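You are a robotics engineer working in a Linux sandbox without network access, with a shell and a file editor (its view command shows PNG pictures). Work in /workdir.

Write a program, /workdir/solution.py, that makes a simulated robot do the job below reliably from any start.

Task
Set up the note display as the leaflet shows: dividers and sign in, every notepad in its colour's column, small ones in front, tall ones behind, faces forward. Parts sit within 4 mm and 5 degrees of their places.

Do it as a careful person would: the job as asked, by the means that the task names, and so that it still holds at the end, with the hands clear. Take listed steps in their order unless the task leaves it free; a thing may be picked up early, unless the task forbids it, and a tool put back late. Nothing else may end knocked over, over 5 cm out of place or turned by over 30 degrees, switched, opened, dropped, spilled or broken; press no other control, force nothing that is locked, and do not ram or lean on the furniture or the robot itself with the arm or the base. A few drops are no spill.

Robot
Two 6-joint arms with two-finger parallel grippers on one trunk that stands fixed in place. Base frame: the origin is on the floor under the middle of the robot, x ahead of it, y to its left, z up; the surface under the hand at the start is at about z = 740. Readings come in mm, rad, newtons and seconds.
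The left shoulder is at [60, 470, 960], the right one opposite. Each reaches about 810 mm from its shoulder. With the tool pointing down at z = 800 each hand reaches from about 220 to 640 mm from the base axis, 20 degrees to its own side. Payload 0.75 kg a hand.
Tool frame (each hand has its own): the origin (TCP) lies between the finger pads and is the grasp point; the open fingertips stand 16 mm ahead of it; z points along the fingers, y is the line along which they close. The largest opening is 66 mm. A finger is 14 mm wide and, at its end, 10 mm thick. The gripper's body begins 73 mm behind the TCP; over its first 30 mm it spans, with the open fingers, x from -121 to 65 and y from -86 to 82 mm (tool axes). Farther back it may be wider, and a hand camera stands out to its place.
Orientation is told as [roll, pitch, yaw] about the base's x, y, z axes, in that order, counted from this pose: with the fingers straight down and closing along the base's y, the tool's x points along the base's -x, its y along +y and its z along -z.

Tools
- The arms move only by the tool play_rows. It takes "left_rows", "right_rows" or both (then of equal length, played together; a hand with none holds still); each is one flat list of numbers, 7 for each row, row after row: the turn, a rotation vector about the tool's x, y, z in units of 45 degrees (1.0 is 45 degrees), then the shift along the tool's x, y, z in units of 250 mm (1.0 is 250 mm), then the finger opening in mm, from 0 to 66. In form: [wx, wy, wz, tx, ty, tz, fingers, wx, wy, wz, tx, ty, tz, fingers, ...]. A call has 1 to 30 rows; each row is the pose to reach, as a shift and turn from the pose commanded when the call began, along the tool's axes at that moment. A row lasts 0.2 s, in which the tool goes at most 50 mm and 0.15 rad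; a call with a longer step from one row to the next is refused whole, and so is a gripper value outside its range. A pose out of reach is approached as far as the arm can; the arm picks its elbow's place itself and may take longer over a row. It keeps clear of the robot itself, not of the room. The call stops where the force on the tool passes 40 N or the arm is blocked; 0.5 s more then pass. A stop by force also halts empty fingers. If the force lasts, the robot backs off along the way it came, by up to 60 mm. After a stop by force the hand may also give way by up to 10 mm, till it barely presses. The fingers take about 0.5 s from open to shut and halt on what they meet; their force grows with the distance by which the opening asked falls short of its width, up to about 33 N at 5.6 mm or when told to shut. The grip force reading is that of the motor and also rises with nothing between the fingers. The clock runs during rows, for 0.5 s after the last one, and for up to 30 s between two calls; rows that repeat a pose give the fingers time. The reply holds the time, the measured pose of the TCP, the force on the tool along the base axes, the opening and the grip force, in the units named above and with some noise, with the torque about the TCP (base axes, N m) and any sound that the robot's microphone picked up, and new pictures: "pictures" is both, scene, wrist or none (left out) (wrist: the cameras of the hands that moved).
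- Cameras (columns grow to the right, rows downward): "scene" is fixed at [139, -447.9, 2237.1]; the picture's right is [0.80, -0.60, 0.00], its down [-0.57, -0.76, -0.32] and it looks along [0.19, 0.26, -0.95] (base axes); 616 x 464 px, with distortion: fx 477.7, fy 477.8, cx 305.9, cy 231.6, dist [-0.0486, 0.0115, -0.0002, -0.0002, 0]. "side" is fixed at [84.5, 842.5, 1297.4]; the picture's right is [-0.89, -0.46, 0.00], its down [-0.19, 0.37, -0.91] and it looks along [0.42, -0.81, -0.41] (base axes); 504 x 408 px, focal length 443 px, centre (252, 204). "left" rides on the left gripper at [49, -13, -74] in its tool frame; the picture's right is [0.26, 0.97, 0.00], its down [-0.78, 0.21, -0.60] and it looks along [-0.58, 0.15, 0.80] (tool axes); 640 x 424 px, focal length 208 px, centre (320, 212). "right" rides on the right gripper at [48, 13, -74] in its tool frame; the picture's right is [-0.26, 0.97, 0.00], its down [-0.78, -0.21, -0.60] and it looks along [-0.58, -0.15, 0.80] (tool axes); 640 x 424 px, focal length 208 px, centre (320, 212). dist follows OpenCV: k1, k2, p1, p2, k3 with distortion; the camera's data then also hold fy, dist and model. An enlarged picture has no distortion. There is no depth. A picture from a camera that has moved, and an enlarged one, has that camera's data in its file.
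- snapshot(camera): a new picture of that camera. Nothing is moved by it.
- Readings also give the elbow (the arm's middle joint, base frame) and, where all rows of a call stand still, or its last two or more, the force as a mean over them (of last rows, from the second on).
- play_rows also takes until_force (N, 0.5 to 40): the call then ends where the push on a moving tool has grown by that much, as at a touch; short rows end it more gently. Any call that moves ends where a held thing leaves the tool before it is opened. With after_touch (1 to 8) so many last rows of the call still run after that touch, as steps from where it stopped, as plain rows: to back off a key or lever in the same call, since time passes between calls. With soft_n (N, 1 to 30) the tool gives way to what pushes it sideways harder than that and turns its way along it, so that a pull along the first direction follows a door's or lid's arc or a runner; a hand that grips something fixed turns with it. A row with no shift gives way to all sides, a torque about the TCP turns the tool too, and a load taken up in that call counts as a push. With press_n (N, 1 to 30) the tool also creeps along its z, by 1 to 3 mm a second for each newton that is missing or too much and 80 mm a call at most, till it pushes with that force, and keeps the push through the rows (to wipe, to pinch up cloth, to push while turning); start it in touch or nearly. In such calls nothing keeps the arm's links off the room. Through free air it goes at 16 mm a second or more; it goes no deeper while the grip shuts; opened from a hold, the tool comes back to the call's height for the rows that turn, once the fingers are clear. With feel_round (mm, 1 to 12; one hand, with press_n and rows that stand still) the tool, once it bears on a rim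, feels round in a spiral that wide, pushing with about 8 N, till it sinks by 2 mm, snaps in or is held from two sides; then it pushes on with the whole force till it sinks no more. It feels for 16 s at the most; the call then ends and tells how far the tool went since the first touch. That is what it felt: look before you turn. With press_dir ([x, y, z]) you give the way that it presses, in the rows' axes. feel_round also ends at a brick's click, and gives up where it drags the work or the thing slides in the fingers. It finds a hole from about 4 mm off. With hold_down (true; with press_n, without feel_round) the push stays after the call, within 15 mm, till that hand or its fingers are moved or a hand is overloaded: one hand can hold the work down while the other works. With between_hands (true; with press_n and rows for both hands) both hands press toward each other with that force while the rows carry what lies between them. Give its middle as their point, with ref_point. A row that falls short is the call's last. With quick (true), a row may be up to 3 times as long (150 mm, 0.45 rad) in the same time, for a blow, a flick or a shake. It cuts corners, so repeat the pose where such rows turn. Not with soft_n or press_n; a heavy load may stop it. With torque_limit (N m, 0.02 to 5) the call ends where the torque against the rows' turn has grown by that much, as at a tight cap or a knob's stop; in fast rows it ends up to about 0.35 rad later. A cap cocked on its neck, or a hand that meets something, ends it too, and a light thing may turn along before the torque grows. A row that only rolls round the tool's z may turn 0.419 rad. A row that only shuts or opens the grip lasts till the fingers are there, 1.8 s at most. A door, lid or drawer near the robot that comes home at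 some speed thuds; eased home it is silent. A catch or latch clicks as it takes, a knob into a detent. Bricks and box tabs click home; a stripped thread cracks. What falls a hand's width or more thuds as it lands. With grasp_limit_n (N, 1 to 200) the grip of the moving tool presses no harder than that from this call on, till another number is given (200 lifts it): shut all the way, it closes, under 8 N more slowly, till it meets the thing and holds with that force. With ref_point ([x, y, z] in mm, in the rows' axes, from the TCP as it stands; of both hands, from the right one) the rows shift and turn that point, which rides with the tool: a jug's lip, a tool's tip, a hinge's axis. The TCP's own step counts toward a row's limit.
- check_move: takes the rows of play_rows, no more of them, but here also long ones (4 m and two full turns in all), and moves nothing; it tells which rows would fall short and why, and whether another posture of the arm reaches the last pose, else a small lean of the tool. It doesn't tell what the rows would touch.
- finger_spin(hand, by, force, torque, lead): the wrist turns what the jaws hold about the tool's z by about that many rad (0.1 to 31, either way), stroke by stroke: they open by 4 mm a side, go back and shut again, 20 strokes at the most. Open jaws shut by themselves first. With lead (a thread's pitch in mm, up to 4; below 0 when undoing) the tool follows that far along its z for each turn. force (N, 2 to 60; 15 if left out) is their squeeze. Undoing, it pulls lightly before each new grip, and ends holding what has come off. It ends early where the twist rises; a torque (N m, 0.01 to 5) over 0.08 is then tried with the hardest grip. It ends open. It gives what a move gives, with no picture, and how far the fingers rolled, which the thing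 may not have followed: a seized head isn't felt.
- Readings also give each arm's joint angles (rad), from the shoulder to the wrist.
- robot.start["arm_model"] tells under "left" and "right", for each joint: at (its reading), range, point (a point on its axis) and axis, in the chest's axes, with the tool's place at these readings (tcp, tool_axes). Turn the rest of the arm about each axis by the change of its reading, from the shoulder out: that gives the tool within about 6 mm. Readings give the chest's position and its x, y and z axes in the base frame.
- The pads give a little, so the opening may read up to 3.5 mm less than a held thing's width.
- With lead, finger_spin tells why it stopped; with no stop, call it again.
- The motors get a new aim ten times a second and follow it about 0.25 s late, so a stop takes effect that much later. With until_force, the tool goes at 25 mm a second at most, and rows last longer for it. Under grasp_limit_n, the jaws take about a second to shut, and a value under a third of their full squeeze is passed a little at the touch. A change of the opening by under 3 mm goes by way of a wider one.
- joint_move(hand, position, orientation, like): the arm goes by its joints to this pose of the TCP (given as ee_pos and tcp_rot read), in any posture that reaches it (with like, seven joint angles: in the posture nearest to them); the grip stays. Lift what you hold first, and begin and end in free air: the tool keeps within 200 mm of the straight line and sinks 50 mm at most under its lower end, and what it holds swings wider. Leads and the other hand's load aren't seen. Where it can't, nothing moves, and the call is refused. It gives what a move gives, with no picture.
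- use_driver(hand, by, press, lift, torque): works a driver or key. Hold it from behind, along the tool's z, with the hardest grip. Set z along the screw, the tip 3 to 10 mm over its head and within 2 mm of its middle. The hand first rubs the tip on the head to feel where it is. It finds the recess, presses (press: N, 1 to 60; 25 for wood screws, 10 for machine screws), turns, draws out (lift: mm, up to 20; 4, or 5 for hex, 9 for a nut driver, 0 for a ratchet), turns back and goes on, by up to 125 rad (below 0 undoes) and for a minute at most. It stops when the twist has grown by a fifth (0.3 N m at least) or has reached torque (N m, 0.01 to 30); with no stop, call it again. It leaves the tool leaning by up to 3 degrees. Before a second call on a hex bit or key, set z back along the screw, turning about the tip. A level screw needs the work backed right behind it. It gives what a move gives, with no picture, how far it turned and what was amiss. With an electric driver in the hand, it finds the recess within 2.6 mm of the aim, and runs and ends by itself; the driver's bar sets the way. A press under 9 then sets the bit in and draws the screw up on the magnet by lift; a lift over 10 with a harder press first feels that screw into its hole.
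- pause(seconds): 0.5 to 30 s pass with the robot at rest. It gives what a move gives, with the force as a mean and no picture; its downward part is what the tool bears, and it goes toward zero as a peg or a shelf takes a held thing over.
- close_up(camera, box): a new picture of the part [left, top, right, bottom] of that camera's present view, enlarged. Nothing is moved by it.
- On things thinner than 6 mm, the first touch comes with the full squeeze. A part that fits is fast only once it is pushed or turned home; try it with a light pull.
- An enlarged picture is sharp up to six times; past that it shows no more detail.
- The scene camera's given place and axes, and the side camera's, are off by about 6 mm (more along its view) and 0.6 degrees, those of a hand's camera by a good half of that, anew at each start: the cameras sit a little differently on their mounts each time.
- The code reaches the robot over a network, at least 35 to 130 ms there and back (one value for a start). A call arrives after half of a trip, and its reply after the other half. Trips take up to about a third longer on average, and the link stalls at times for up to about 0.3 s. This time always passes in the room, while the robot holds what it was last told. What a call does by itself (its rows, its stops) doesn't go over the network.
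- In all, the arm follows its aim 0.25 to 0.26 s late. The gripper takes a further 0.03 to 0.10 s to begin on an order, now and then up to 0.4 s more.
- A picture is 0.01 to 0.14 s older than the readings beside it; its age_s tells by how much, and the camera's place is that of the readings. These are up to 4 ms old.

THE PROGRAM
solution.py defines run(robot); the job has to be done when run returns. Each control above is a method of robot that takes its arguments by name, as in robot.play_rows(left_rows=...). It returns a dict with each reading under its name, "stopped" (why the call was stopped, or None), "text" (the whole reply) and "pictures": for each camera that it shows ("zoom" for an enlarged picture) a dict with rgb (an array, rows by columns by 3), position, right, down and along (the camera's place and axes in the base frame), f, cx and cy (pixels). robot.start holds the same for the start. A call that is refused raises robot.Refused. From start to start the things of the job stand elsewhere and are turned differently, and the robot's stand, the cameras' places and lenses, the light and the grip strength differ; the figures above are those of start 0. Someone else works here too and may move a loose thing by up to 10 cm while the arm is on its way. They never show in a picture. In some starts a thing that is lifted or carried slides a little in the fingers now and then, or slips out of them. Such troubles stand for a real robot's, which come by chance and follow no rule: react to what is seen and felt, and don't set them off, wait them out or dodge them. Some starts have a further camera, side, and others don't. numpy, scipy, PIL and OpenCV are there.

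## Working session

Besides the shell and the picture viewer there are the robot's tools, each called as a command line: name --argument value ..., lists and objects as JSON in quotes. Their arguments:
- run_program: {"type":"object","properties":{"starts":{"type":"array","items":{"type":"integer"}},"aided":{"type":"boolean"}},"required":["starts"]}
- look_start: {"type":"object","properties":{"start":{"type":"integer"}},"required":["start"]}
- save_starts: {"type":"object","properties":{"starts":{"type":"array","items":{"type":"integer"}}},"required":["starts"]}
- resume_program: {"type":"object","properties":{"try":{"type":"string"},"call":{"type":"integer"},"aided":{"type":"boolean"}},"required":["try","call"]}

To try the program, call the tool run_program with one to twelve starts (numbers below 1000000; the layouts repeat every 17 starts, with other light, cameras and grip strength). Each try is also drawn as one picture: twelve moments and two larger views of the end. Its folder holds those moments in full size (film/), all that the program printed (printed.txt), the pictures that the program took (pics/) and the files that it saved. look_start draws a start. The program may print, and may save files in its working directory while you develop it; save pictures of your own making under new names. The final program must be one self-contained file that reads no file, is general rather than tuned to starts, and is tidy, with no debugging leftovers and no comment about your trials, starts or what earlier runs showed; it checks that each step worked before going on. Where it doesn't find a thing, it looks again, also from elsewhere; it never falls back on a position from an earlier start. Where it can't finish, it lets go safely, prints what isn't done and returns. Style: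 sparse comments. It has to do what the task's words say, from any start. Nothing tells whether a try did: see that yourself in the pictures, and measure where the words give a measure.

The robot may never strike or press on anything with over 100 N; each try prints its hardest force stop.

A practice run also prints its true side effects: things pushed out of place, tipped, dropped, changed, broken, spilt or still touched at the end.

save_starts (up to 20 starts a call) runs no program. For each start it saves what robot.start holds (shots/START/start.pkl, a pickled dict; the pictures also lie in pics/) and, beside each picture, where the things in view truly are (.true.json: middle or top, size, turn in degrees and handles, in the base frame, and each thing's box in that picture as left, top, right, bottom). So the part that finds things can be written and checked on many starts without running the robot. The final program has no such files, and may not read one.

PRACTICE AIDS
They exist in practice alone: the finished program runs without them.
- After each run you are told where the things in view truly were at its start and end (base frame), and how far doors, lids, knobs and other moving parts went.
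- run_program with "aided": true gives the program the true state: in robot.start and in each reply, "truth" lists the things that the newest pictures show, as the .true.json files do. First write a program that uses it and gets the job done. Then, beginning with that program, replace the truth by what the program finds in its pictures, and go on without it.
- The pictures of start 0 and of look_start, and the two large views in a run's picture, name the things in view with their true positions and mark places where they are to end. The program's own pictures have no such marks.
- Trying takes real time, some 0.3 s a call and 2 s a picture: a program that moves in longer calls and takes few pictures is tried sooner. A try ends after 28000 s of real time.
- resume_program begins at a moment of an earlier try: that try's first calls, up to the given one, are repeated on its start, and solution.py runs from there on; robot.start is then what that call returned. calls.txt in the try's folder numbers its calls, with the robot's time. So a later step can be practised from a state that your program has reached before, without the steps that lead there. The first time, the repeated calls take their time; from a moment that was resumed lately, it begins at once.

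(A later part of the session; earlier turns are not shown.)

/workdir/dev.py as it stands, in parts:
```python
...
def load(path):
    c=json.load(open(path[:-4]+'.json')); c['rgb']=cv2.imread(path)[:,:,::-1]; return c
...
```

```bash
cd /workdir && sed -n 262,290p src/f_world.py; sed -n 1,112p src/h_job.py
```

```text
        return fit

    def still_view(self, arm, points):
        """A close view of these points whose camera has been fitted to it, as a list that is empty if that failed."""
        fit = self.look([arm], close=lambda: points)
        return [fit.views[1].freeze(self.arms)] if fit.good else []

    def read_labels(self, arm):
        """The colours of the columns, from the labels on the display's front."""
        D = self.display.T
        view = arm.view(apply(D, corners([-76], (-180, 180), (0, 32))))
        samples = []
        for k in range(4):
            px = view.pixel(apply(D, corners([-76.3], np.arange(-34, 35, 2) + (1.5 - k) * PITCH, range(8, 27, 2))))
            rgb = view.colours(px)
            samples.append(np.median(rgb[np.argsort(-rgb.max(1))[:len(rgb) * 2 // 3]], 0))
        trace('labels', *match_colours(samples), overlay('labels', view, self.bodies(), self.things()))  # dev
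        return match_colours(samples)


# ---------------------------------------------------------------- the job

TRIES = 8


def around(part, low=None, high=None, margin=14):
    lo, hi = part.shape.lo, part.shape.hi
    zs = lo[2] - margin if low is None else low, hi[2] + margin / 2 if high is None else high
    return lambda: apply(part.world(), corners((-margin, margin), (lo[1] - margin, hi[1] + margin), zs))


def rims(part, grasp):
    """For each rim that the part meets on its way down: its height, the part's offset there, the y of the point that
    meets it, and that point's tolerances in mm and degrees. The sign goes in with one corner first."""
    first, last = MOUTHS[part.kind]
    if part.kind in ROWS:
        column = part.goal.T[1, 3]
        side_wall = [(45, shift(-3, -np.sign(column)), 0, (2, 1, 3), .8)] if abs(column) > PITCH else []
        return [(first, shift(-3.5), 0, (2, 1, 3), .8), *side_wall, (last, shift(.3), 0, (.7, 1.2, 2.5), .7)]
    if part.kind == 'divider':
        return [(rim, shift(y=x), y, within, (.7, .7, .3)) for rim, x, y, within in (
            (first, -3, 50, (1.5, .3, 2.5)), (58.8, -3, 10, (1.5, .5, 3)), (38.9, -3, -30, (1.5, .5, 3)), (last, 0, -60, (.6, .5, 3)))]
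    k = np.sign(grasp.T[1, 3] - .1 * grasp.arm.side)
    y = k * part.shape.hi[1]
    near, far = (shift(y=corner + by * k) @ turn(x=-3 * k) @ shift(y=-corner) for corner, by in ((y, -1.5), (-y, .4)))
    return [(first, near, y, (.35, 1.2, 2.5), (.7, .9, .5)), (first, far, -y, (.5, .7, 2.5), (.7, .9, .5))]


class Job:
    def __init__(self, robot):
        self.world = World(robot)
        self.planner = Planner(self.world)

    def travel(self, arm, T):
        arm.retreat = None
        if not arm.travel(self.planner.route(arm, T)) and (arm.stopped or not arm.travel(self.planner.route(arm, T))):
            raise Trouble('the arm was stopped on its way')
        trace('  arrived', arm.hand, deg(inv(T) @ arm.tool.T), arm.q)  # dev

    def rest(self, arm):
        T = shift(270, -270 * arm.side, 1060) @ turn(x=25 * arm.side) @ turn(z=70 * arm.side) @ pose(DOWN)
        if norm(gap(arm.tool.T, T)[3:]) > 30:
            self.travel(arm, T)

    def park(self):
        for arm in self.world.arms:
            arm.grip = 66.
            self.travel(arm, self.world.park_pose(arm))

    def make_way(self, arm, *poses):
        """Sends the other hand away if it is near these poses."""
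        other = self.world.other(arm)
        if other.held is None and min(norm(gap(other.tool.T, T)[3:]) for T in poses) < 380:
            self.rest(other)

    def watch(self, arm, target, normal, busy):
        arm.grip = 66.
        self.travel(arm, self.planner.post(arm, target, normal, busy))
        if not any(self.world.look([arm]).good for _ in range(2)):
            raise Trouble('the display is not in sight')

    def look_at_held(self, arms, low=None, high=None, moved=False):
        """Finds how the part lies in the first hand. That hand sees it edge on, so only a second one tells it all."""
        part = arms[0].held
        before, close = part.T, around(part, low, high)
        grip, axis = apply(inv(before), (0, 0, 6)), before[1, :3]
        if len(arms) == 1:
            if self.world.look(arms, part, spread((.3, .7, .7), (.4, .3, 1), grip), close).share([part]) < .6:
                part.T = before
            return
        usual = spread((2, 1.2, 1), (.5, 2, 2), grip) if moved else spread((1, .7, .7), (.4, 1, 1), grip)
        swung = [before @ shift(*grip) @ turn(*axis * angle) @ shift(*-grip) for angle in range(-96, 97, 12)]
        for doubt, region, starts, enough in ((usual, close, [before], .66), (spread((5, 1.5, 1.5), (.7, 7, 8), grip), close, [before], .66),
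                                              (spread((5, 2, 2), (1, 7, 8), grip), around(part, margin=45), swung, .5)):
            part.T = before
            fit = self.world.look(arms, part, doubt, region, starts)
            if fit.good and fit.share([part], arms[1].camera) > enough:
                return
        part.T = before
        raise Lost(f'the {part} is not seen in the hand')

    def check_grasp(self, grasp, part):
        change = untwist(part.T @ grasp.T)
        trace('INHAND', grasp.arm.force, deg(inv(grasp.T) @ inv(part.T)))  # dev
        if norm(change[:3]) > 5 * DEG or norm(change[3:]) > 6:
            raise Trouble(f'the {part} has slid in the fingers')

    def close_in(self, arms, part, grasp, back, doubt):
        """Brings the open fingers from a little way off to their place on the part, looking on the way."""
        arm = arms[0]

        def goal(distance=0):
            return shift(*back * (distance + 3 * grasp.across)) @ part.world() @ grasp.T

        clear = next((d for d in range(26, 55, 4) if clearance(arm.ghost(goal(d), 0), [part], 2) > 0), 55)
        arm.grip = grasp.opening
        self.travel(arm, goal(clear + 27))
        arm.retreat = arm.tool.T
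        trace('  clear', clear)  # dev
        for _ in range(3):
            before = inv(arm.tool.T) @ goal()
            fit = self.world.look(arms, part, doubt, around(part))
            if not fit.good or fit.share([part], arm.camera) < .42:
                raise Trouble(f'the {part} is not where it was')
            change = gap(before, inv(arm.tool.T) @ goal())
            arm.line(goal(clear + 9))
            if norm(change[3:]) < 3 and norm(change[:3]) < 2 * DEG:
                break
        across = np.abs(goal()[:3, 1]) ** 2
        arm.settle(goal(clear + 9), (0, 0, 16), 3 - 1.5 * across, 1.5, 2)
```

```bash
cd /workdir && cat src/c_search.py; cat src/t_base.py src/t_drop2.py; cat dv.sh ev.sh tf.sh
```

```text
# ---------------------------------------------------------------- looking for a part that fell

TINTS = {
    'wood': (167, 132, 92), 'rack': (106, 79, 50), 'case': (94, 98, 102), 'floor': (42, 40, 38), 'hole': (71, 56, 34),
    'white': (189, 177, 160), 'print': (78, 54, 50), 'yellow': (158, 142, 70), 'blue': (102, 127, 136), 'green': (131, 141, 95),
    'pink': (174, 110, 103),
}


class Clues:
    """For a view, where the known bodies don't account for its colours and those of a lost part do."""
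    STEP = 3

    def __init__(self, view, bodies, stuffs=(), before=None):
        self.view = view
        xs, ys = (np.arange(1, n, self.STEP) for n in view.size)
        px = np.stack(np.meshgrid(xs, ys), 2)
        eye, self.rays = view.camera.world()[:3, 3], view.rays(px.reshape(-1, 2))
        depth, body, solid, normal = (np.concatenate(a) for a in zip(*(cast(eye, r, bodies) for r in np.array_split(self.rays, 8))))
        self.depth, known = depth.reshape(px.shape[:2]), stuff_at(bodies, body, solid).reshape(px.shape[:2])
        seen = self.seen = np.log(cv2.blur(view.image, (2, 2))[px[..., 1], px[..., 0]] + 8)
        usual = {s: np.median(seen[known == s], 0) for s in TINTS if (known == s).sum() > 40}
        casts = [usual[s] - np.log(np.add(TINTS[s], 8)) for s in usual if s not in ('hole', 'floor', 'print')]
        light = np.median(casts, 0) if casts else 0

        def misfit(s):
            d = seen - usual.get(s, np.log(np.add(TINTS[s], 8)) + light)
            bright = d.mean(2)
            return (norm(d @ CHROMA, axis=2) / (.13 if s == 'print' else .07)) ** 2 + np.where(bright > 0, bright / .3, bright / .45) ** 2

        def near(mask):
            return cv2.dilate(mask.astype(np.uint8), np.ones((3, 3))) > 0

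        ground = np.min([np.where(near(known == s), misfit(s), 16) for s in TINTS], 0)
        blind = near(~np.isin(known, list(TINTS)))
        if before is not None:
            same, d = ~near(np.abs(np.minimum(self.depth, 1e4) - np.minimum(before.depth, 1e4)) > 3), seen - before.seen
            d -= np.median(d[same], 0)
            changed = (norm(d @ CHROMA, axis=2) / .05) ** 2 + np.where(d.mean(2) > 0, d.mean(2) / .08, d.mean(2) / .35) ** 2
            ground, blind = np.where(same, np.minimum(changed, 16), ground), blind & ~same
        self.maps = np.array([np.where(blind, 0, np.clip((ground - np.minimum(misfit(s), 16)) / 6, -1, 1)) for s in stuffs], np.float32)

    def scale(self, point):
        """Cells for each mm at this point."""
        return self.view.f / self.STEP / max(apply(inv(self.view.camera.world()), point)[2], 60)

    def spots(self):
        """The area of each patch of the part's colours, and a point on what lies behind it."""
        strong = cv2.morphologyEx(((self.maps.max(0) > .6) & (self.depth < 1e4)).astype(np.uint8), cv2.MORPH_OPEN, np.ones((2, 2)))
        area = strong * np.minimum(self.depth * self.STEP / self.view.f, 10) ** 2
        patches = (cv2.connectedComponents(cv2.dilate(strong, np.ones((3, 3))))[1] * strong).ravel()
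        eye, areas = self.view.camera.world()[:3, 3], np.bincount(patches, area.ravel())
        return [(areas[k], eye + self.rays[patches == k].mean(0) * np.median(self.depth.ravel()[patches == k]))
                for k in np.flatnonzero(areas > 150)]


class Outline:
    """Points on a part's faces, with their areas as vectors and their stuffs, to lay over the clues."""

    def __init__(self, part):
        self.part, points, areas, names = part, [], [], []
        for solid in part.shape.solids:
            for plane in solid.planes:
                face = solid.points[np.abs(solid.points @ plane[:3] + plane[3]) < 1e-4]
                frame = np.linalg.svd(face - face.mean(0))[2][:2]
                flat = (face - face.mean(0)) @ frame.T
                size = np.ptp(flat, axis=0)
                cells = np.ceil(size / 11)
                grid = np.array(list(itertools.product(*((np.arange(n) + .5) / n for n in cells)))) * size + flat.min(0)
                for p in grid @ frame + face.mean(0):
                    depths = [(s.planes @ np.r_[p + .05 * plane[:3], 1]).max() for s in part.shape.solids]
                    if min(depths) > 0 and (solid.planes @ np.r_[p, 1]).max() < .01 and size.min() > 1:
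                        points.append(p - part.middle)
                        areas.append(plane[:3] * np.prod(size / cells))
                        names.append(part.colour if solid.stuff == 'paper' else solid.stuff)
        self.points, self.areas = np.array(points, np.float32), np.array(areas, np.float32)
        self.stuffs, self.kinds = np.unique(names, return_inverse=True)

    def rate(self, clues, R, places, blur, every=1):
        """For these turns and places of the middle: the clues that the part covers, less what speaks against it, and its area in view."""
        R, points, total, seen = R.astype(np.float32), self.points[::every], 0, 0
        for clue in clues:
            C = clue.view.camera.world().astype(np.float32)
            M = (C[:3, :3].T @ R).transpose(0, 2, 1)
            local = points @ M + ((places - C[:3, 3]) @ C[:3, :3]).astype(np.float32)[:, None]
            x, y = (np.clip(a / clue.STEP + 1, 0, n + 1).astype(np.int32)
                    for a, n in zip(np.moveaxis(clue.view.project(local), 2, 0), clue.depth.shape[::-1]))
            shown = np.maximum(0, -np.einsum('nki,nki->nk', self.areas[::every] @ M, local)) / norm(local, axis=2)
            shown *= local[..., 2] < np.pad(clue.depth, 1)[y, x] + blur
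            maps = np.array([np.pad(cv2.GaussianBlur(m, (0, 0), blur * clue.scale(places.mean(0))), 1) for m in clue.maps])
            total, seen = total + (shown * maps[self.kinds[::every], y, x]).sum(1), seen + shown.sum(1)
        return total * every, seen * every

    def cover(self, clues):
        """How well the part, as it lies now, suits the clues, from -1 to 1."""
        W = self.part.world()
        total, seen = self.rate(clues, W[None, :3, :3], apply(W, [self.part.middle]), 1.2)
        return total[0] / (seen[0] + 500)

    def poses(self, clues, bodies, near, count=5):
        """The poses about this point that suit the clues best without cutting into the bodies."""
        rng, reach = np.random.default_rng(0), np.arange(-198, 200, 4.)
        depth = cast(np.r_[near[:2], TABLE + 1e5], corners(reach, reach, [-1e5]) / 1e5, bodies)[0]
        relief = cv2.erode(TABLE + np.maximum(1e5 - depth, 0).reshape(len(reach), -1), np.ones((3, 3)))

        def rate(turns, places, blur, every):
            R = turns.as_matrix()
            p = self.points[::2 * every] @ R.transpose(0, 2, 1).astype(np.float32) + places[:, None].astype(np.float32)
            x, y = (np.clip((p[..., i] - near[i] + 200) / 4, 0, len(reach) - 1).astype(np.int32) for i in (0, 1))
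            sunk = np.clip((relief[x, y] - p[..., 2]) / blur - .5, 0, 8)
            return self.rate(clues, R, places, blur, every)[0] - 200 * sunk.max(1) - 3000 * sunk.mean(1)

        turns = Rotation.random(30000, random_state=0)
        places = near + rng.normal(size=(len(turns), 3)) * 22 + 15 * UP
        order = np.argsort(-rate(turns, places, 7, 3))
        for keep, degrees, mm in ((240, 14, 9), (160, 10, 7), (100, 7, 5), (60, 5, 3.5), (40, 4, 2.5), (30, 3, 2), (24, 2, 1.5), (20, 1.5, 1)):
            each = 6000 // keep
            which = np.repeat(order[:keep], each)
            steps = rng.normal(size=(len(which), 6)) * (np.arange(len(which)) % each > 0)[:, None] * rng.uniform(.2, 1, (len(which), 1))
            turns, places = Rotation.from_rotvec(steps[:, :3] * degrees * DEG) * turns[which], places[which] + steps[:, 3:] * mm
            rating = rate(turns, places, max(mm / 2, 1.2), 2 if mm > 4 else 1)
            order = rating.reshape(keep, each).argmax(1) + each * np.arange(keep)
            order = order[np.argsort(-rating[order])]
        kept = []
        for i in order:
            T = pose(turns[i].as_matrix(), places[i]) @ shift(*-self.part.middle)
            if len(kept) < count and all(norm(gap(T, other) * WEIGHTS) > 25 for other in kept):
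                kept.append(T)
        return kept


def begin(robot):
    robot = Spy(robot)
    job = Job(robot); world = job.world
    world.survey()
    for arm in world.arms:
        world.calibrate(arm)
    for arm in world.arms:
        job.view_display(arm, (-76, -40 * arm.side, 17))
        job.rest(arm)
    return job, world, world.assign(COLOURS)


def fell(job, part, xy, lean, yaws=range(-180, 180, 15), height=2):
    """Takes a part from its rack and lets it fall over at this place (display frame). lean > 0: face up."""
    world = job.world
    grasps = [g for arm in world.arms for g in usual_grasps(arm, part)]
    options = []
    for g in sorted(grasps, key=lambda g: g.cost):
        c = job.planner.picking(g, part)
        if c > 4: continue
        for yaw in yaws:
            W = turn(z=yaw) @ turn(y=lean)
            mid = apply(turn(z=yaw) @ turn(y=90 * np.sign(lean)), part.middle)
            W = shift(*(world.display.T[:2, 3] + xy - mid[:2]), TABLE + 5 + height) @ W
            if g.arm.joints.stretch(W @ g.T) < 585:
                k = c + job.planner.cost(g, part, W, 50, 50)
                if k < 6: options.append((k + job.planner.strain(g, W, 50) + list(yaws).index(yaw) * .01, len(options), g, W))
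        if options and min(options)[0] < 1.5: break
    c, i, g, W = min(options)
    job.pick(part, g); arm = g.arm
    job.travel(arm, raised(W @ inv(part.T), 50)); arm.line(W @ inv(part.T), step=10)
    part.attach(None); arm.held = None
    arm.squeeze(50); arm.line(arm.tool.T @ shift(z=-35), raised(arm.tool.T @ shift(z=-35), 40))
    trace('FELLED', part, c, deg(W))
    job.seek(part, part.T)


class Butter:
    """Opens the fingers for a moment once a held part has gone so far."""
    def __init__(self, robot): self._r, self.arm, self.left, self.job = robot, None, None, None
    def __getattr__(self, name): return getattr(self._r, name)
    def play_rows(self, **k):
        for arm in self.job.world.arms if self.job and self.left is not None else ():
            key = arm.hand + '_rows'
            if key in k and arm.held is not None:
                rows = np.reshape(k[key], (-1, 7)).copy()
                steps = np.cumsum(norm(np.diff(np.vstack([np.zeros(3), rows[:, 3:6] * 250]), axis=0), axis=1))
                if steps[-1] > self.left:
                    i = int(np.argmax(steps > self.left))
                    extra = max(0, i + 3 - len(rows))
                    rows = np.vstack([rows] + [rows[-1:]] * extra)
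                    if len(rows) <= 30:
                        rows[i:i + 2, 6] = arm.opening + 9
                        k[key] = rows.ravel().tolist(); self.left = None
                        trace('DROPPED', arm.held, arm.held.world()[:3, 3])
                else:
                    self.left -= steps[-1]
        return self._r.play_rows(**k)


def run(robot):
    global TRIES
    TRIES = 4
    butter = Butter(robot)
    job, world, order = begin(butter)
    butter.job = job
    rng = np.random.default_rng(int(abs(robot.start['pictures']['scene']['position'][0]) * 1000) + SEED)
    picks = [3 + rng.integers(4), 7 + rng.integers(4), 11 + rng.integers(4)]
    picks = [[rng.integers(3)] + picks, picks + [15], picks + [3 + rng.integers(12)]][rng.integers(3)]
    try:
        for k in dict.fromkeys(picks):
            part = order[k]
            butter.left = rng.uniform(25, 170)
            trace('CASE', part, butter.left)
            job.do(part)
            trace('RESULT', part, part.seated(), part.tries, '' if part.seated() else part.trouble, '' if part.seated() else deg(part.world()))
    except Trouble as t:
        trace('STOPPED', t)
    dump()


SEED = 0
#!/bin/bash
for d in runs/$1_start*; do echo "== ${d:5}"; grep -E '^(CASE|DROPPED|TROUBLE|FOUND|RESULT|STOPPED|MISSED)' $d/trace.txt | sed -E 's/TROUBLE the [a-z]+ [a-z]+ notepad/T:/; s/TROUBLE (the )?/T: /; s/ \[\(.*call/ @/; s/^FOUND [a-z]+ [a-z]+ notepad/FOUND/; s/^DROPPED [a-z ]*/DROP/; s/stopped in row.*hand: //' | ./fm.sh 90 | uniq | tr '\n' ';' | sed 's/CASE/\n/g; s/ in the fingers//g; s/no grasp found for the [a-z ]*/no grasp /g'; echo; done
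#!/bin/bash
# usage: ev.sh run  -> events of each try
for d in runs/$1_start*; do echo "== $d $(grep -c BLOCKED $d/trace.txt) blocked ($(grep BLOCKED $d/trace.txt | awk '{print $2 $3}' | sort | uniq -c | awk '{printf "%s:%s ",$2,$1}')) $(grep clock $d/trace.txt | tail -1) min review $(awk '/^CHECK/{c=1} c' $d/trace.txt | grep review | grep -oE ' 0\.[0-9]+ [0-9.]+ [[a]' | sort | head -1)"; grep -E '^(TROUBLE|FOUND|MISSED|STOPPED|rack)' $d/trace.txt | sed 's/ notepad//; s/-0\.0\b/0/g; s/\.0\b//g; s/, / /g; s/[()]//g' | cut -c1-130 | head -${2:-12}; done
#!/bin/bash
# usage: tf.sh run start pattern [max lines] [width]  -> matching trace lines
grep -E "$3" runs/$1_start$2/trace.txt | sed 's/ notepad//; s/-0\.0\b/0/g; s/\b0\.0\b/0/g; s/\.0\b//g; s/\b0\./\./g; s/, / /g; s/[()]//g; s/'"'"'//g' | cut -c1-${5:-130} | head -${4:-40}
```

```bash
cd /workdir && ls shots | tr '\n' ' '; ls shots/0 shots/0/pics; python3 - <<'E'
import json,glob
for s in sorted(glob.glob('shots/*'),key=lambda s:int(s.split('/')[1])):
    f=glob.glob(s+'/pics/*scene*.true.json')
    if not f: continue
    d=json.load(open(f[0]))
    if s.endswith('/0'): print(json.dumps(d)[:900])
    L=d if isinstance(d,list) else d.get('things',d)
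    out=[]
    for t in L:
        out.append((t.get('name','')[:3], round(t.get('turn',t.get('turn_deg',0)) if not isinstance(t.get('turn',0),list) else t['turn'][-1])))
    print(s, ' '.join(f'{a}{b}' for a,b in out))
E
```

```text
0 1 10 11 12 13 14 15 16 2 3 4 5 6 7 8 9 shots/0:
pics
start.pkl

shots/0/pics:
000_left.json
000_left.png
000_left.true.json
000_right.json
000_right.png
000_right.true.json
000_scene.json
000_scene.png
000_scene.true.json
000_side.json
000_side.png
000_side.true.json
{"time_s": 0.0, "things": [{"name": "small bagged notepad", "centre": [330.0, 160.0, 784.0], "size": [79.0, 10.0, 75.0], "yaw": -90.0, "tilt": 0, "foot_top_z": [746.0, 821.0], "box": [235, 181, 252, 208]}, {"name": "small bagged notepad", "centre": [370.0, 160.0, 784.0], "size": [79.0, 10.0, 75.0], "yaw": -90.0, "tilt": 0, "foot_top_z": [746.0, 821.0], "box": [246, 181, 261, 202]}, {"name": "square bagged notepad", "centre": [410.0, 160.0, 796.0], "size": [79.0, 10.0, 100.0], "yaw": -90.0, "tilt": 0, "foot_top_z": [746.0, 846.0], "box": [257, 175, 271, 195]}, {"name": "square bagged notepad", "centre": [450.0, 160.0, 796.0], "size": [79.0, 10.0, 100.0], "yaw": -90.0, "tilt": 0, "foot_top_z": [746.0, 846.0], "box": [267, 162, 281, 188]}, {"name": "tall bagged notepad", "centre": [490.0, 160.0, 812.0], "size": [79.0, 10.0, 132.0], "yaw": -90.0, "tilt": 0, "foot_top_z": [746.0, 878.0], "box
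shots/0 sma0 sma0 squ0 squ0 tal0 tal0 sma0 sma0 squ0 squ0 tal0 tal0 dis0 dis0 dis0 hea0
shots/1 sma0 sma0 squ0 squ0 tal0 tal0 sma0 sma0 squ0 squ0 tal0 tal0 dis0 dis0 dis0 hea0
shots/2 sma0 sma0 squ0 squ0 tal0 tal0 sma0 sma0 squ0 squ0 tal0 tal0 dis0 dis0 dis0 hea0
shots/3 sma0 sma0 squ0 squ0 tal0 tal0 sma0 sma0 squ0 squ0 tal0 tal0 dis0 dis0 dis0 hea0
shots/4 sma0 sma0 squ0 squ0 tal0 tal0 sma0 sma0 squ0 squ0 tal0 tal0 dis0 dis0 dis0 hea0
shots/5 sma0 sma0 squ0 squ0 tal0 tal0 sma0 sma0 squ0 squ0 tal0 tal0 dis0 dis0 dis0 hea0
shots/6 sma0 sma0 squ0 squ0 tal0 tal0 sma0 sma0 squ0 squ0 tal0 tal0 dis0 dis0 dis0 hea0
shots/7 sma0 sma0 squ0 squ0 tal0 tal0 sma0 sma0 squ0 squ0 tal0 tal0 dis0 dis0 dis0 hea0
shots/8 sma0 sma0 squ0 squ0 tal0 tal0 sma0 sma0 squ0 squ0 tal0 tal0 dis0 dis0 dis0 hea0
shots/9 sma0 sma0 squ0 squ0 tal0 tal0 sma0 sma0 squ0 squ0 tal0 tal0 dis0 dis0 dis0 hea0
shots/10 sma0 sma0 squ0 squ0 tal0 tal0 sma0 sma0 squ0 squ0 tal0 tal0 dis0 dis0 dis0 hea0
shots/11 sma0 sma0 squ0 squ0 tal0 tal0 sma0 sma0 squ0 squ0 tal0 tal0 dis0 dis0 dis0 hea0
shots/12 sma0 sma0 squ0 squ0 tal0 tal0 sma0 sma0 squ0 squ0 tal0 tal0 dis0 dis0 dis0 hea0
shots/13 sma0 sma0 squ0 squ0 tal0 tal0 sma0 sma0 squ0 squ0 tal0 tal0 dis0 dis0 dis0 hea0
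shots/14 sma0 sma0 squ0 squ0 tal0 tal0 sma0 sma0 squ0 squ0 tal0 tal0 dis0 dis0 dis0 hea0
shots/15 sma0 sma0 squ0 squ0 tal0 tal0 sma0 sma0 squ0 squ0 tal0 tal0 dis0 dis0 dis0 hea0
shots/16 sma0 sma0 squ0 squ0 tal0 tal0 sma0 sma0 squ0 squ0 tal0 tal0 dis0 dis0 dis0 hea0
```

View /workdir/start0/pics/000_scene.png

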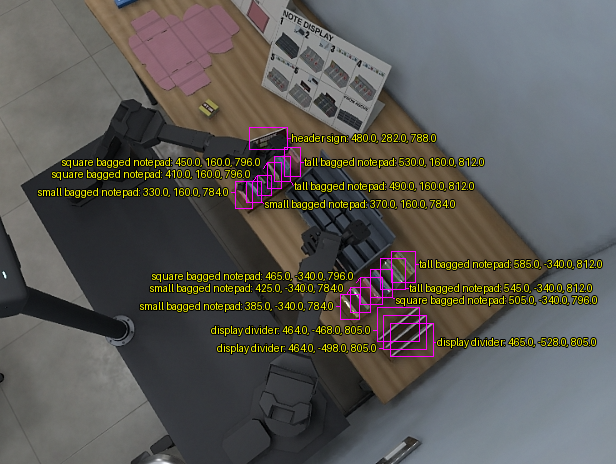

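```bash
cd /workdir && python3 - <<'E'
import json,glob
for s in sorted(glob.glob('shots/*'),key=lambda s:int(s.split('/')[1])):
    d=json.load(open(s+'/pics/000_scene.true.json'))
    print(s, sorted({round(t['yaw']) for t in d['things'] if 'notepad' in t['name']}), [round(t['yaw']) for t in d['things'] if 'notepad' not in t['name']])
E
ls runs | tr '\n' ' '; ls runs/035_start34 | head -20; ls runs/035_start34/film
```

```text
shots/0 [-90] [-89, -89, -89, -14]
shots/1 [-90, -86] [-94, -94, -94, -3]
shots/2 [-90, -89] [-81, -81, -81, -27]
shots/3 [-96, -90] [-125, -125, -125, -3]
shots/4 [-91, -84] [-63, -63, -63, 2]
shots/5 [-89, -87] [-99, -99, -99, 1]
shots/6 [-89, -85] [-101, -101, -101, 7]
shots/7 [-95, -87] [-84, -84, -84, 12]
shots/8 [-94, -91] [-86, -86, -86, 4]
shots/9 [-88] [-78, -78, -78, 10]
shots/10 [-95, -90] [-88, -88, -88, -4]
shots/11 [-87, -86] [-127, -127, -127, 2]
shots/12 [-91, -89] [-94, -94, -94, 0]
shots/13 [-93] [-87, -87, -87, 11]
shots/14 [-92, -91] [-91, -91, -91, -1]
shots/15 [-91, -88] [-78, -78, -78, 3]
shots/16 [-89, -86] [-128, -128, -128, 9]
002_start3 003_start3 004_start14 004_start3 004_start4 005_start6 006_start14 006_start3 006_start4 007_start0 007_start1 007_start10 007_start11 007_start2 007_start3 007_start4 007_start5 007_start6 007_start7 007_start8 007_start9 008_start12 008_start13 008_start14 008_start15 008_start16 008_start17 008_start18 008_start19 009_start0 010_start4 011_start0 011_start5 012_start0 012_start2 012_start5 013_start0 014_start5 015_start5 016_start5 017_start1 017_start3 018_start0 018_start1 018_start2 018_start3 018_start5 018_start7 019_start2 019_start3 019_start4 019_start6 020_start1 020_start4 020_start5 020_start6 020_start7 020_start8 021_start4 021_start6 022_start26 022_start27 022_start28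 022_start29 022_start30 022_start31 022_start32 022_start33 023_start0 024_start0 025_start0 026_start0 026_start3 027_start0 027_start3 028_start0 029_start0 029_start3 030_start0 031_start0 031_start3 032_start0 032_start3 033_start0 034_start0 035_start34 035_start35 035_start36 035_start37 035_start38 035_start39 035_start40 035_start41 036_start1 036_start2 036_start4 036_start5 036_start7 036_start8 calls.txt
film
film.png
moves.pkl
ov
pics
printed.txt
solution.py
states.pkl
trace.txt
00_0s.png
01_48s.png
02_96s.png
03_175s.png
04_274s.png
05_419s.png
06_619s.png
07_765s.png
08_863s.png
09_1130s.png
10_1391s.png
11_1660s.png
```

View /workdir/runs/035_start34/film.png

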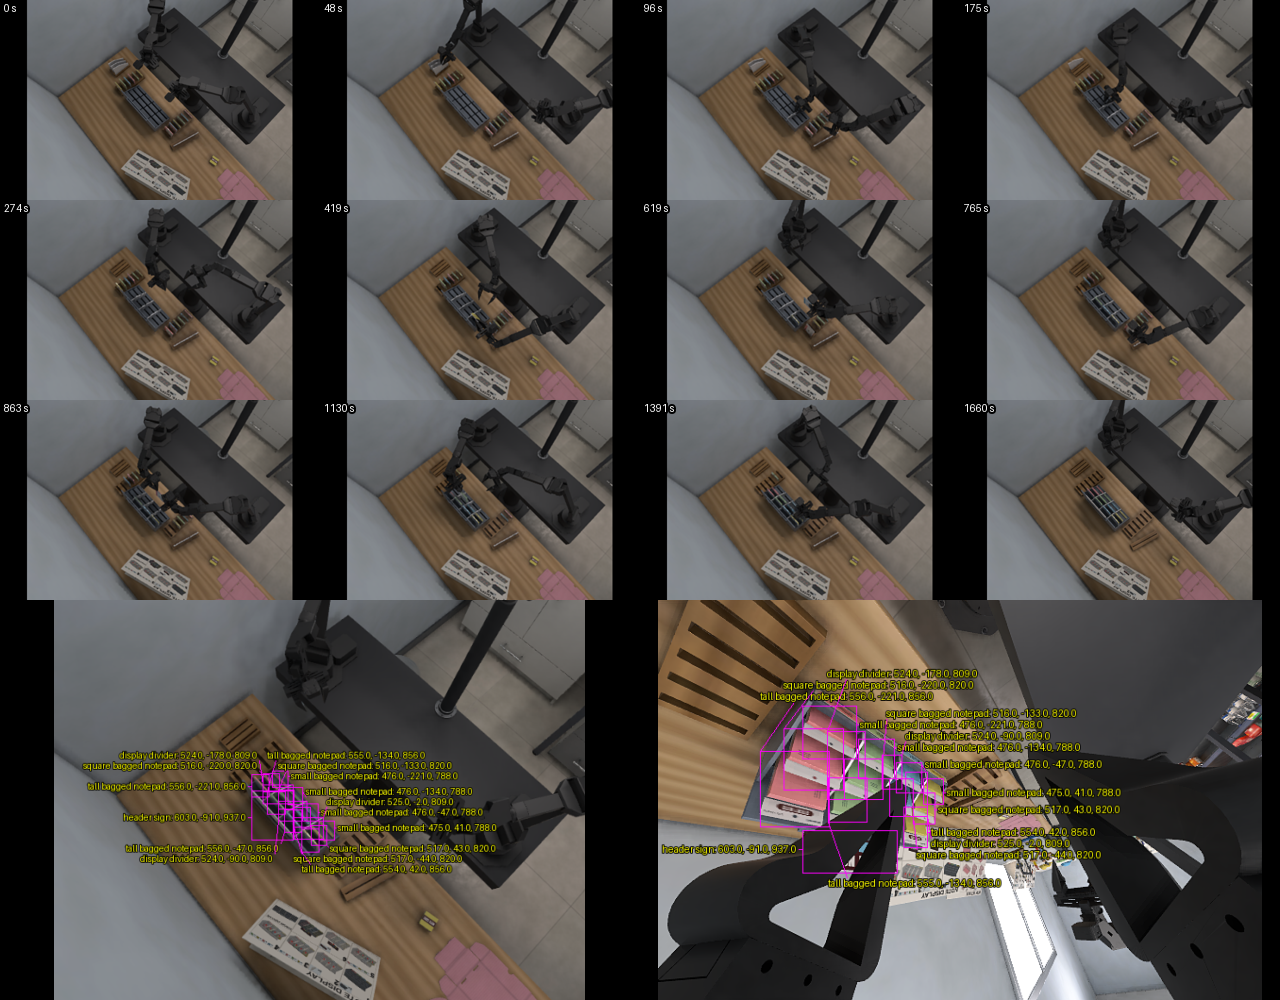

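```bash
cd /workdir && ls runs/035_start34/pics | grep png | tail -5; ls v | head -50; ls runs/002_start3 runs/003_start3; ls pics | head
```

```text
994_left.png
995_zoom.png
996_right.png
997_zoom.png
999_left.png
a.png
b.png
m.png
m2.png
scenes0.png
scenes1.png
scenes2.png
runs/002_start3:
calls.txt
film.png
printed.txt
solution.py

runs/003_start3:
calls.txt
film.png
log.pkl
printed.txt
solution.py
```

```bash
cd /workdir && L=$(ls runs/035_start34/pics | grep zoom.png | sort -n | tail -2); echo $L; python3 - <<'E'
import glob,cv2,numpy as np,json
fs=sorted(glob.glob('runs/035_start34/pics/*zoom.png'),key=lambda f:int(f.split('/')[-1].split('_')[0]))[-2:]
ims=[cv2.imread(f) for f in fs]
print([i.shape for i in ims])
ims=[cv2.resize(i,(int(i.shape[1]*520/i.shape[0]),520)) for i in ims]
cv2.imwrite('v/a.png',np.hstack(ims))
E
```

```text
1638_zoom.png 1643_zoom.png
[(424, 640, 3), (424, 640, 3)]
```

View /workdir/v/a.png

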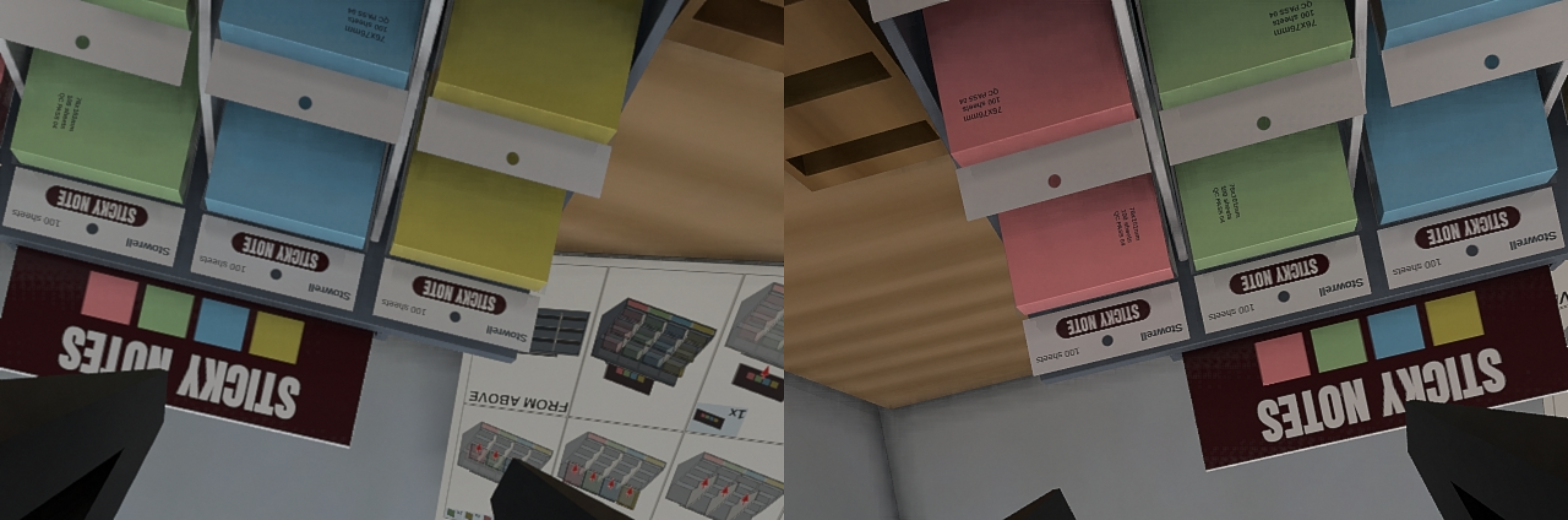

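```bash
cd /workdir && ./dv.sh 036; grep -l 'SEEK sign' runs/036_start*/trace.txt
```

```text
== 036_start1

 pink tall 98.5;DROP[520.1 118.2 791.7];T: slipped @ 56;T: is not seen in the hand @ 87;FOUND .86 astray [-8.3 58.1 153 573.9 -269.6 775.4] T?;T: no grasp @ 179;FOUND 1.23 astray [-174.8 -.6 -42.4 473 118.1 849.2] T?;T: no grasp @ 202;RESULT pink tall False 4 no grasp [-174.8 -.6 -42.4 473 11;
 blue square 48.25;DROP[484.9 -385.6 770.5];T: slipped @ 217;FOUND 1.84 rack [-.1 -.2 4.2 485 -385.3 746] T[1 -.4 .3];RESULT blue square True 2  ;
 yellow small 83.98;DROP[365 -394.5 790.5];T: slipped @ 328;FOUND 1.63 astray [4.4 -118.1 2.9 353.8 -394.2 773] T[.8 -1 -.8];T: no grasp @ 366;FOUND 1.62 astray [4.4 -118.1 2.9 353.7 -394.1 773] T[.8 -.9 -.8];T: no grasp @ 389;FOUND 1.63 astray [4.4 -118.1 2.9 353.8 -394.2 773] T[.8 -1 -.8];T: no grasp @ 412;RESULT yellow small False 4 no grasp [4.4 -118.1 2.9 35;
 sign 152.44;DROP[449.3 246.7 791.1];T: sign slipped @ 432;FOUND sign 1.61 rack [-1 1.1 87.3 447.1 247.8 746.3] T[-2.7 -.4 .5];T: sign does not stand right @ 653;FOUND sign 1.41 astray [0 -51.8 .2 619.5 -77.5 741.4] T?;T: no grasp @ 676;FOUND sign 1 astray [1.2 -26.6 .4 630.1 -75.2 740.5] T?;T: no grasp @ 767;RESULT sign False 4 no grasp [1.2 -26.6 .4 630.1 -75.2 740.5];
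== 036_start2

 divider 28.37;DROP[342.6 -551.2 757.2];T: divider has slid @ 69;RESULT divider True 2  ;
 blue tall 114.05;DROP[532.8 75.1 790.1];T: slipped @ 173;FOUND 1.19 astray [-13.8 -.2 1 533.5 70.1 755.5] T[1.6 -.5 -.2];RESULT blue tall True 2  ;
 yellow square 46.01;DROP[494.5 74.8 756.6];T: slipped @ 297;FOUND 1.72 rack [0 -.1 1.8 494.3 75.5 745.9] T[1.6 .2 .2];RESULT yellow square True 2  ;
 pink small 111.93;DROP[374.6 76.2 792.7];T: slipped @ 410;FOUND 1.37 astray [13.6 .3 .2 374.6 79.8 755.1] T[1.2 .6 -.2];RESULT pink small True 2  ;
== 036_start4

 yellow tall 164.5;T: slipped @ 53;STOPPED right stopped in row 3 right hand: the held thing left the tool; the commanded pos;DROP[506.7 -337.4 784.6];FOUND 1.54 rack [.1 -.1 4.4 505.8 -338 746] T[-1.2 -.2 .2];RESULT yellow tall True 2  ;
 pink square 54.17;DROP[385.5 -350.7 790.8];T: slipped @ 190;FOUND 1.73 rack [-.1 0 4.8 385.8 -348.3 746] T[-2.1 .6 .3];RESULT pink square True 2  ;
 yellow small 141.48;DROP[306.6 -356.9 791.3];T: slipped @ 323;FOUND 1.25 astray [-88.9 -8.4 8.1 474.7 -375.9 802] T?;T: has slid @ 427;T: is not where it was @ 465;T: is not seen in the hand @ 525;RESULT yellow small False 4 the yellow small notepad is not seen in the hand [.1 -132.9 12;
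 sign 153.74;DROP[367.2 287.3 790.8];T: sign slipped @ 550;FOUND sign 1.64 astray [65 -68.4 68.9 390.1 298 761.4] T[1.2 .6 -.4];T: no grasp @ 588;FOUND sign 1.76 astray [65.2 -68.5 68.8 389.9 297.9 761.6] T[1.1 .6 -.3];T: no grasp @ 612;FOUND sign 1.65 astray [65 -68.5 68.9 390.1 298 761.4] T[1.2 .7 -.4];T: no grasp @ 635;RESULT sign False 4 no grasp [65 -68.5 68.9 390.1 298 761.4];
== 036_start5

 blue tall 101.95;DROP[438 130 790.3];T: slipped @ 61;FOUND 1.51 rack [-.1 -.2 -.9 439.6 129.8 746] T[2.8 -.4 .2];RESULT blue tall True 2  ;
 blue square 101.76;DROP[413.5 -400.7 792.1];T: slipped @ 187;FOUND 1.36 astray [.4 -35.5 1.7 415.6 -399.7 760] T[-3.4 .1 -.1];MISSED blue square 5.8 24.6 [.1 .6 .4 -.4 -.1 0];T: fingers did not shut on the blue square as they should @ 238;FOUND 1.39 astray [.7 -35.5 2.1 419.4 -399.4 759.9] T[-3.5 .1 -.2];MISSED blue square 5.7 24.3 [0 .2 0 .6 .2 1.3];T: fingers did not shut on the blue square as they should @ 271;FOUND 1.39 astray [.8 -35.5 1.7 423.9 -398.6 759.8] T[-3.9 -.1 -.2];T: is not where it was @ 299;RESULT blue square False 4 the blue square notepad is not where it was [.7 -35.2 1.9 424 -;
 yellow small 31.25;DROP[302.1 -403.3 757.3];T: slipped @ 313;FOUND 1.49 rack [-.1 .2 1.6 301.7 -404.8 746.3] T[-2.8 .9 0];T: has slid @ 375;RESULT yellow small True 3  ;
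 sign 122.19;DROP[387.1 250.1 789.7];T: sign slipped @ 442;FOUND sign 1.4 astray [66.4 -67.7 70 398.7 256.5 761.2] T[3.3 -.1 -.7];T: no grasp @ 480;FOUND sign 1.25 astray [66.5 -67.7 70.1 398.6 256.4 761.7] T[3.3 -.3 -.2];T: no grasp @ 503;FOUND sign 1.3 astray [66.5 -67.4 70.1 398.4 256.5 761.3] T[3.2 -.1 -.5];T: no grasp @ 527;RESULT sign False 4 no grasp [66.5 -67.4 70.1 398.4 256.5 761.3];
== 036_start7

 blue tall 100.27;DROP[460.4 156.9 790.5];T: slipped @ 61;T: is not seen in the hand @ 95;FOUND 1.51 rack [-.1 -.2 -4.1 461.1 158.4 746.1] T[-2.5 .4 .3];RESULT blue tall True 3  ;
 green square 155.7;DROP[379.4 162.3 789.8];T: slipped @ 215;FOUND 1.65 rack [-.1 -.1 -3.6 381.8 160.2 746] T[-2.8 -.9 .3];RESULT green square True 2  ;
 pink small 91.14;DROP[301.6 169.4 761.9];T: has slid @ 355;RESULT pink small True 2  ;
 sign 113.23;DROP[388.8 312.5 790.2];T: sign slipped @ 471;FOUND sign 1.79 astray [75.9 -62.3 77.8 398.5 306.4 762.3] T[-4 -.2 -.3];T: no grasp @ 510;FOUND sign 1.81 astray [75.9 -62.3 77.8 398.4 306.3 762.5] T[-4.1 -.4 -.2];T: no grasp @ 534;FOUND sign 1.81 astray [75.9 -62.2 77.8 398.6 306.3 762.3] T[-4 -.3 -.3];T: no grasp @ 558;RESULT sign False 4 no grasp [75.9 -62.2 77.8 398.6 306.3 762.3];
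== 036_start8

 green tall 74.67;DROP[562.7 -342.1 771.7];T: slipped @ 54;FOUND 1.3 astray [-.9 -30.4 -4 565.1 -341 758.4] T[-.7 .4 -.4];RESULT green tall True 2  ;
 pink square 126.05;DROP[483 -336.3 791];T: slipped @ 182;FOUND 1.31 astray [1.4 35.2 -3.9 481.2 -335.3 759.3] T[-.3 -.4 -.6];T: no grasp @ 220;FOUND 1.31 astray [1.4 35.1 -3.9 481.3 -335.3 759.2] T[-.3 -.4 -.6];T: no grasp @ 243;FOUND 1.31 astray [1.3 35.1 -3.9 481.3 -335.4 759.3] T[-.2 -.4 -.6];T: no grasp @ 266;RESULT pink square False 4 no grasp [1.3 35.1 -3.9 481.3;
 yellow small 164.74;DROP[401.8 -331.4 791.3];T: slipped @ 284;FOUND 1.62 astray [-4.5 -118.6 -2.4 393.9 -327.3 773.6] T[-.5 -.8 -.5];RESULT yellow small True 2  ;
runs/036_start1/trace.txt
runs/036_start4/trace.txt
runs/036_start5/trace.txt
runs/036_start7/trace.txt
```

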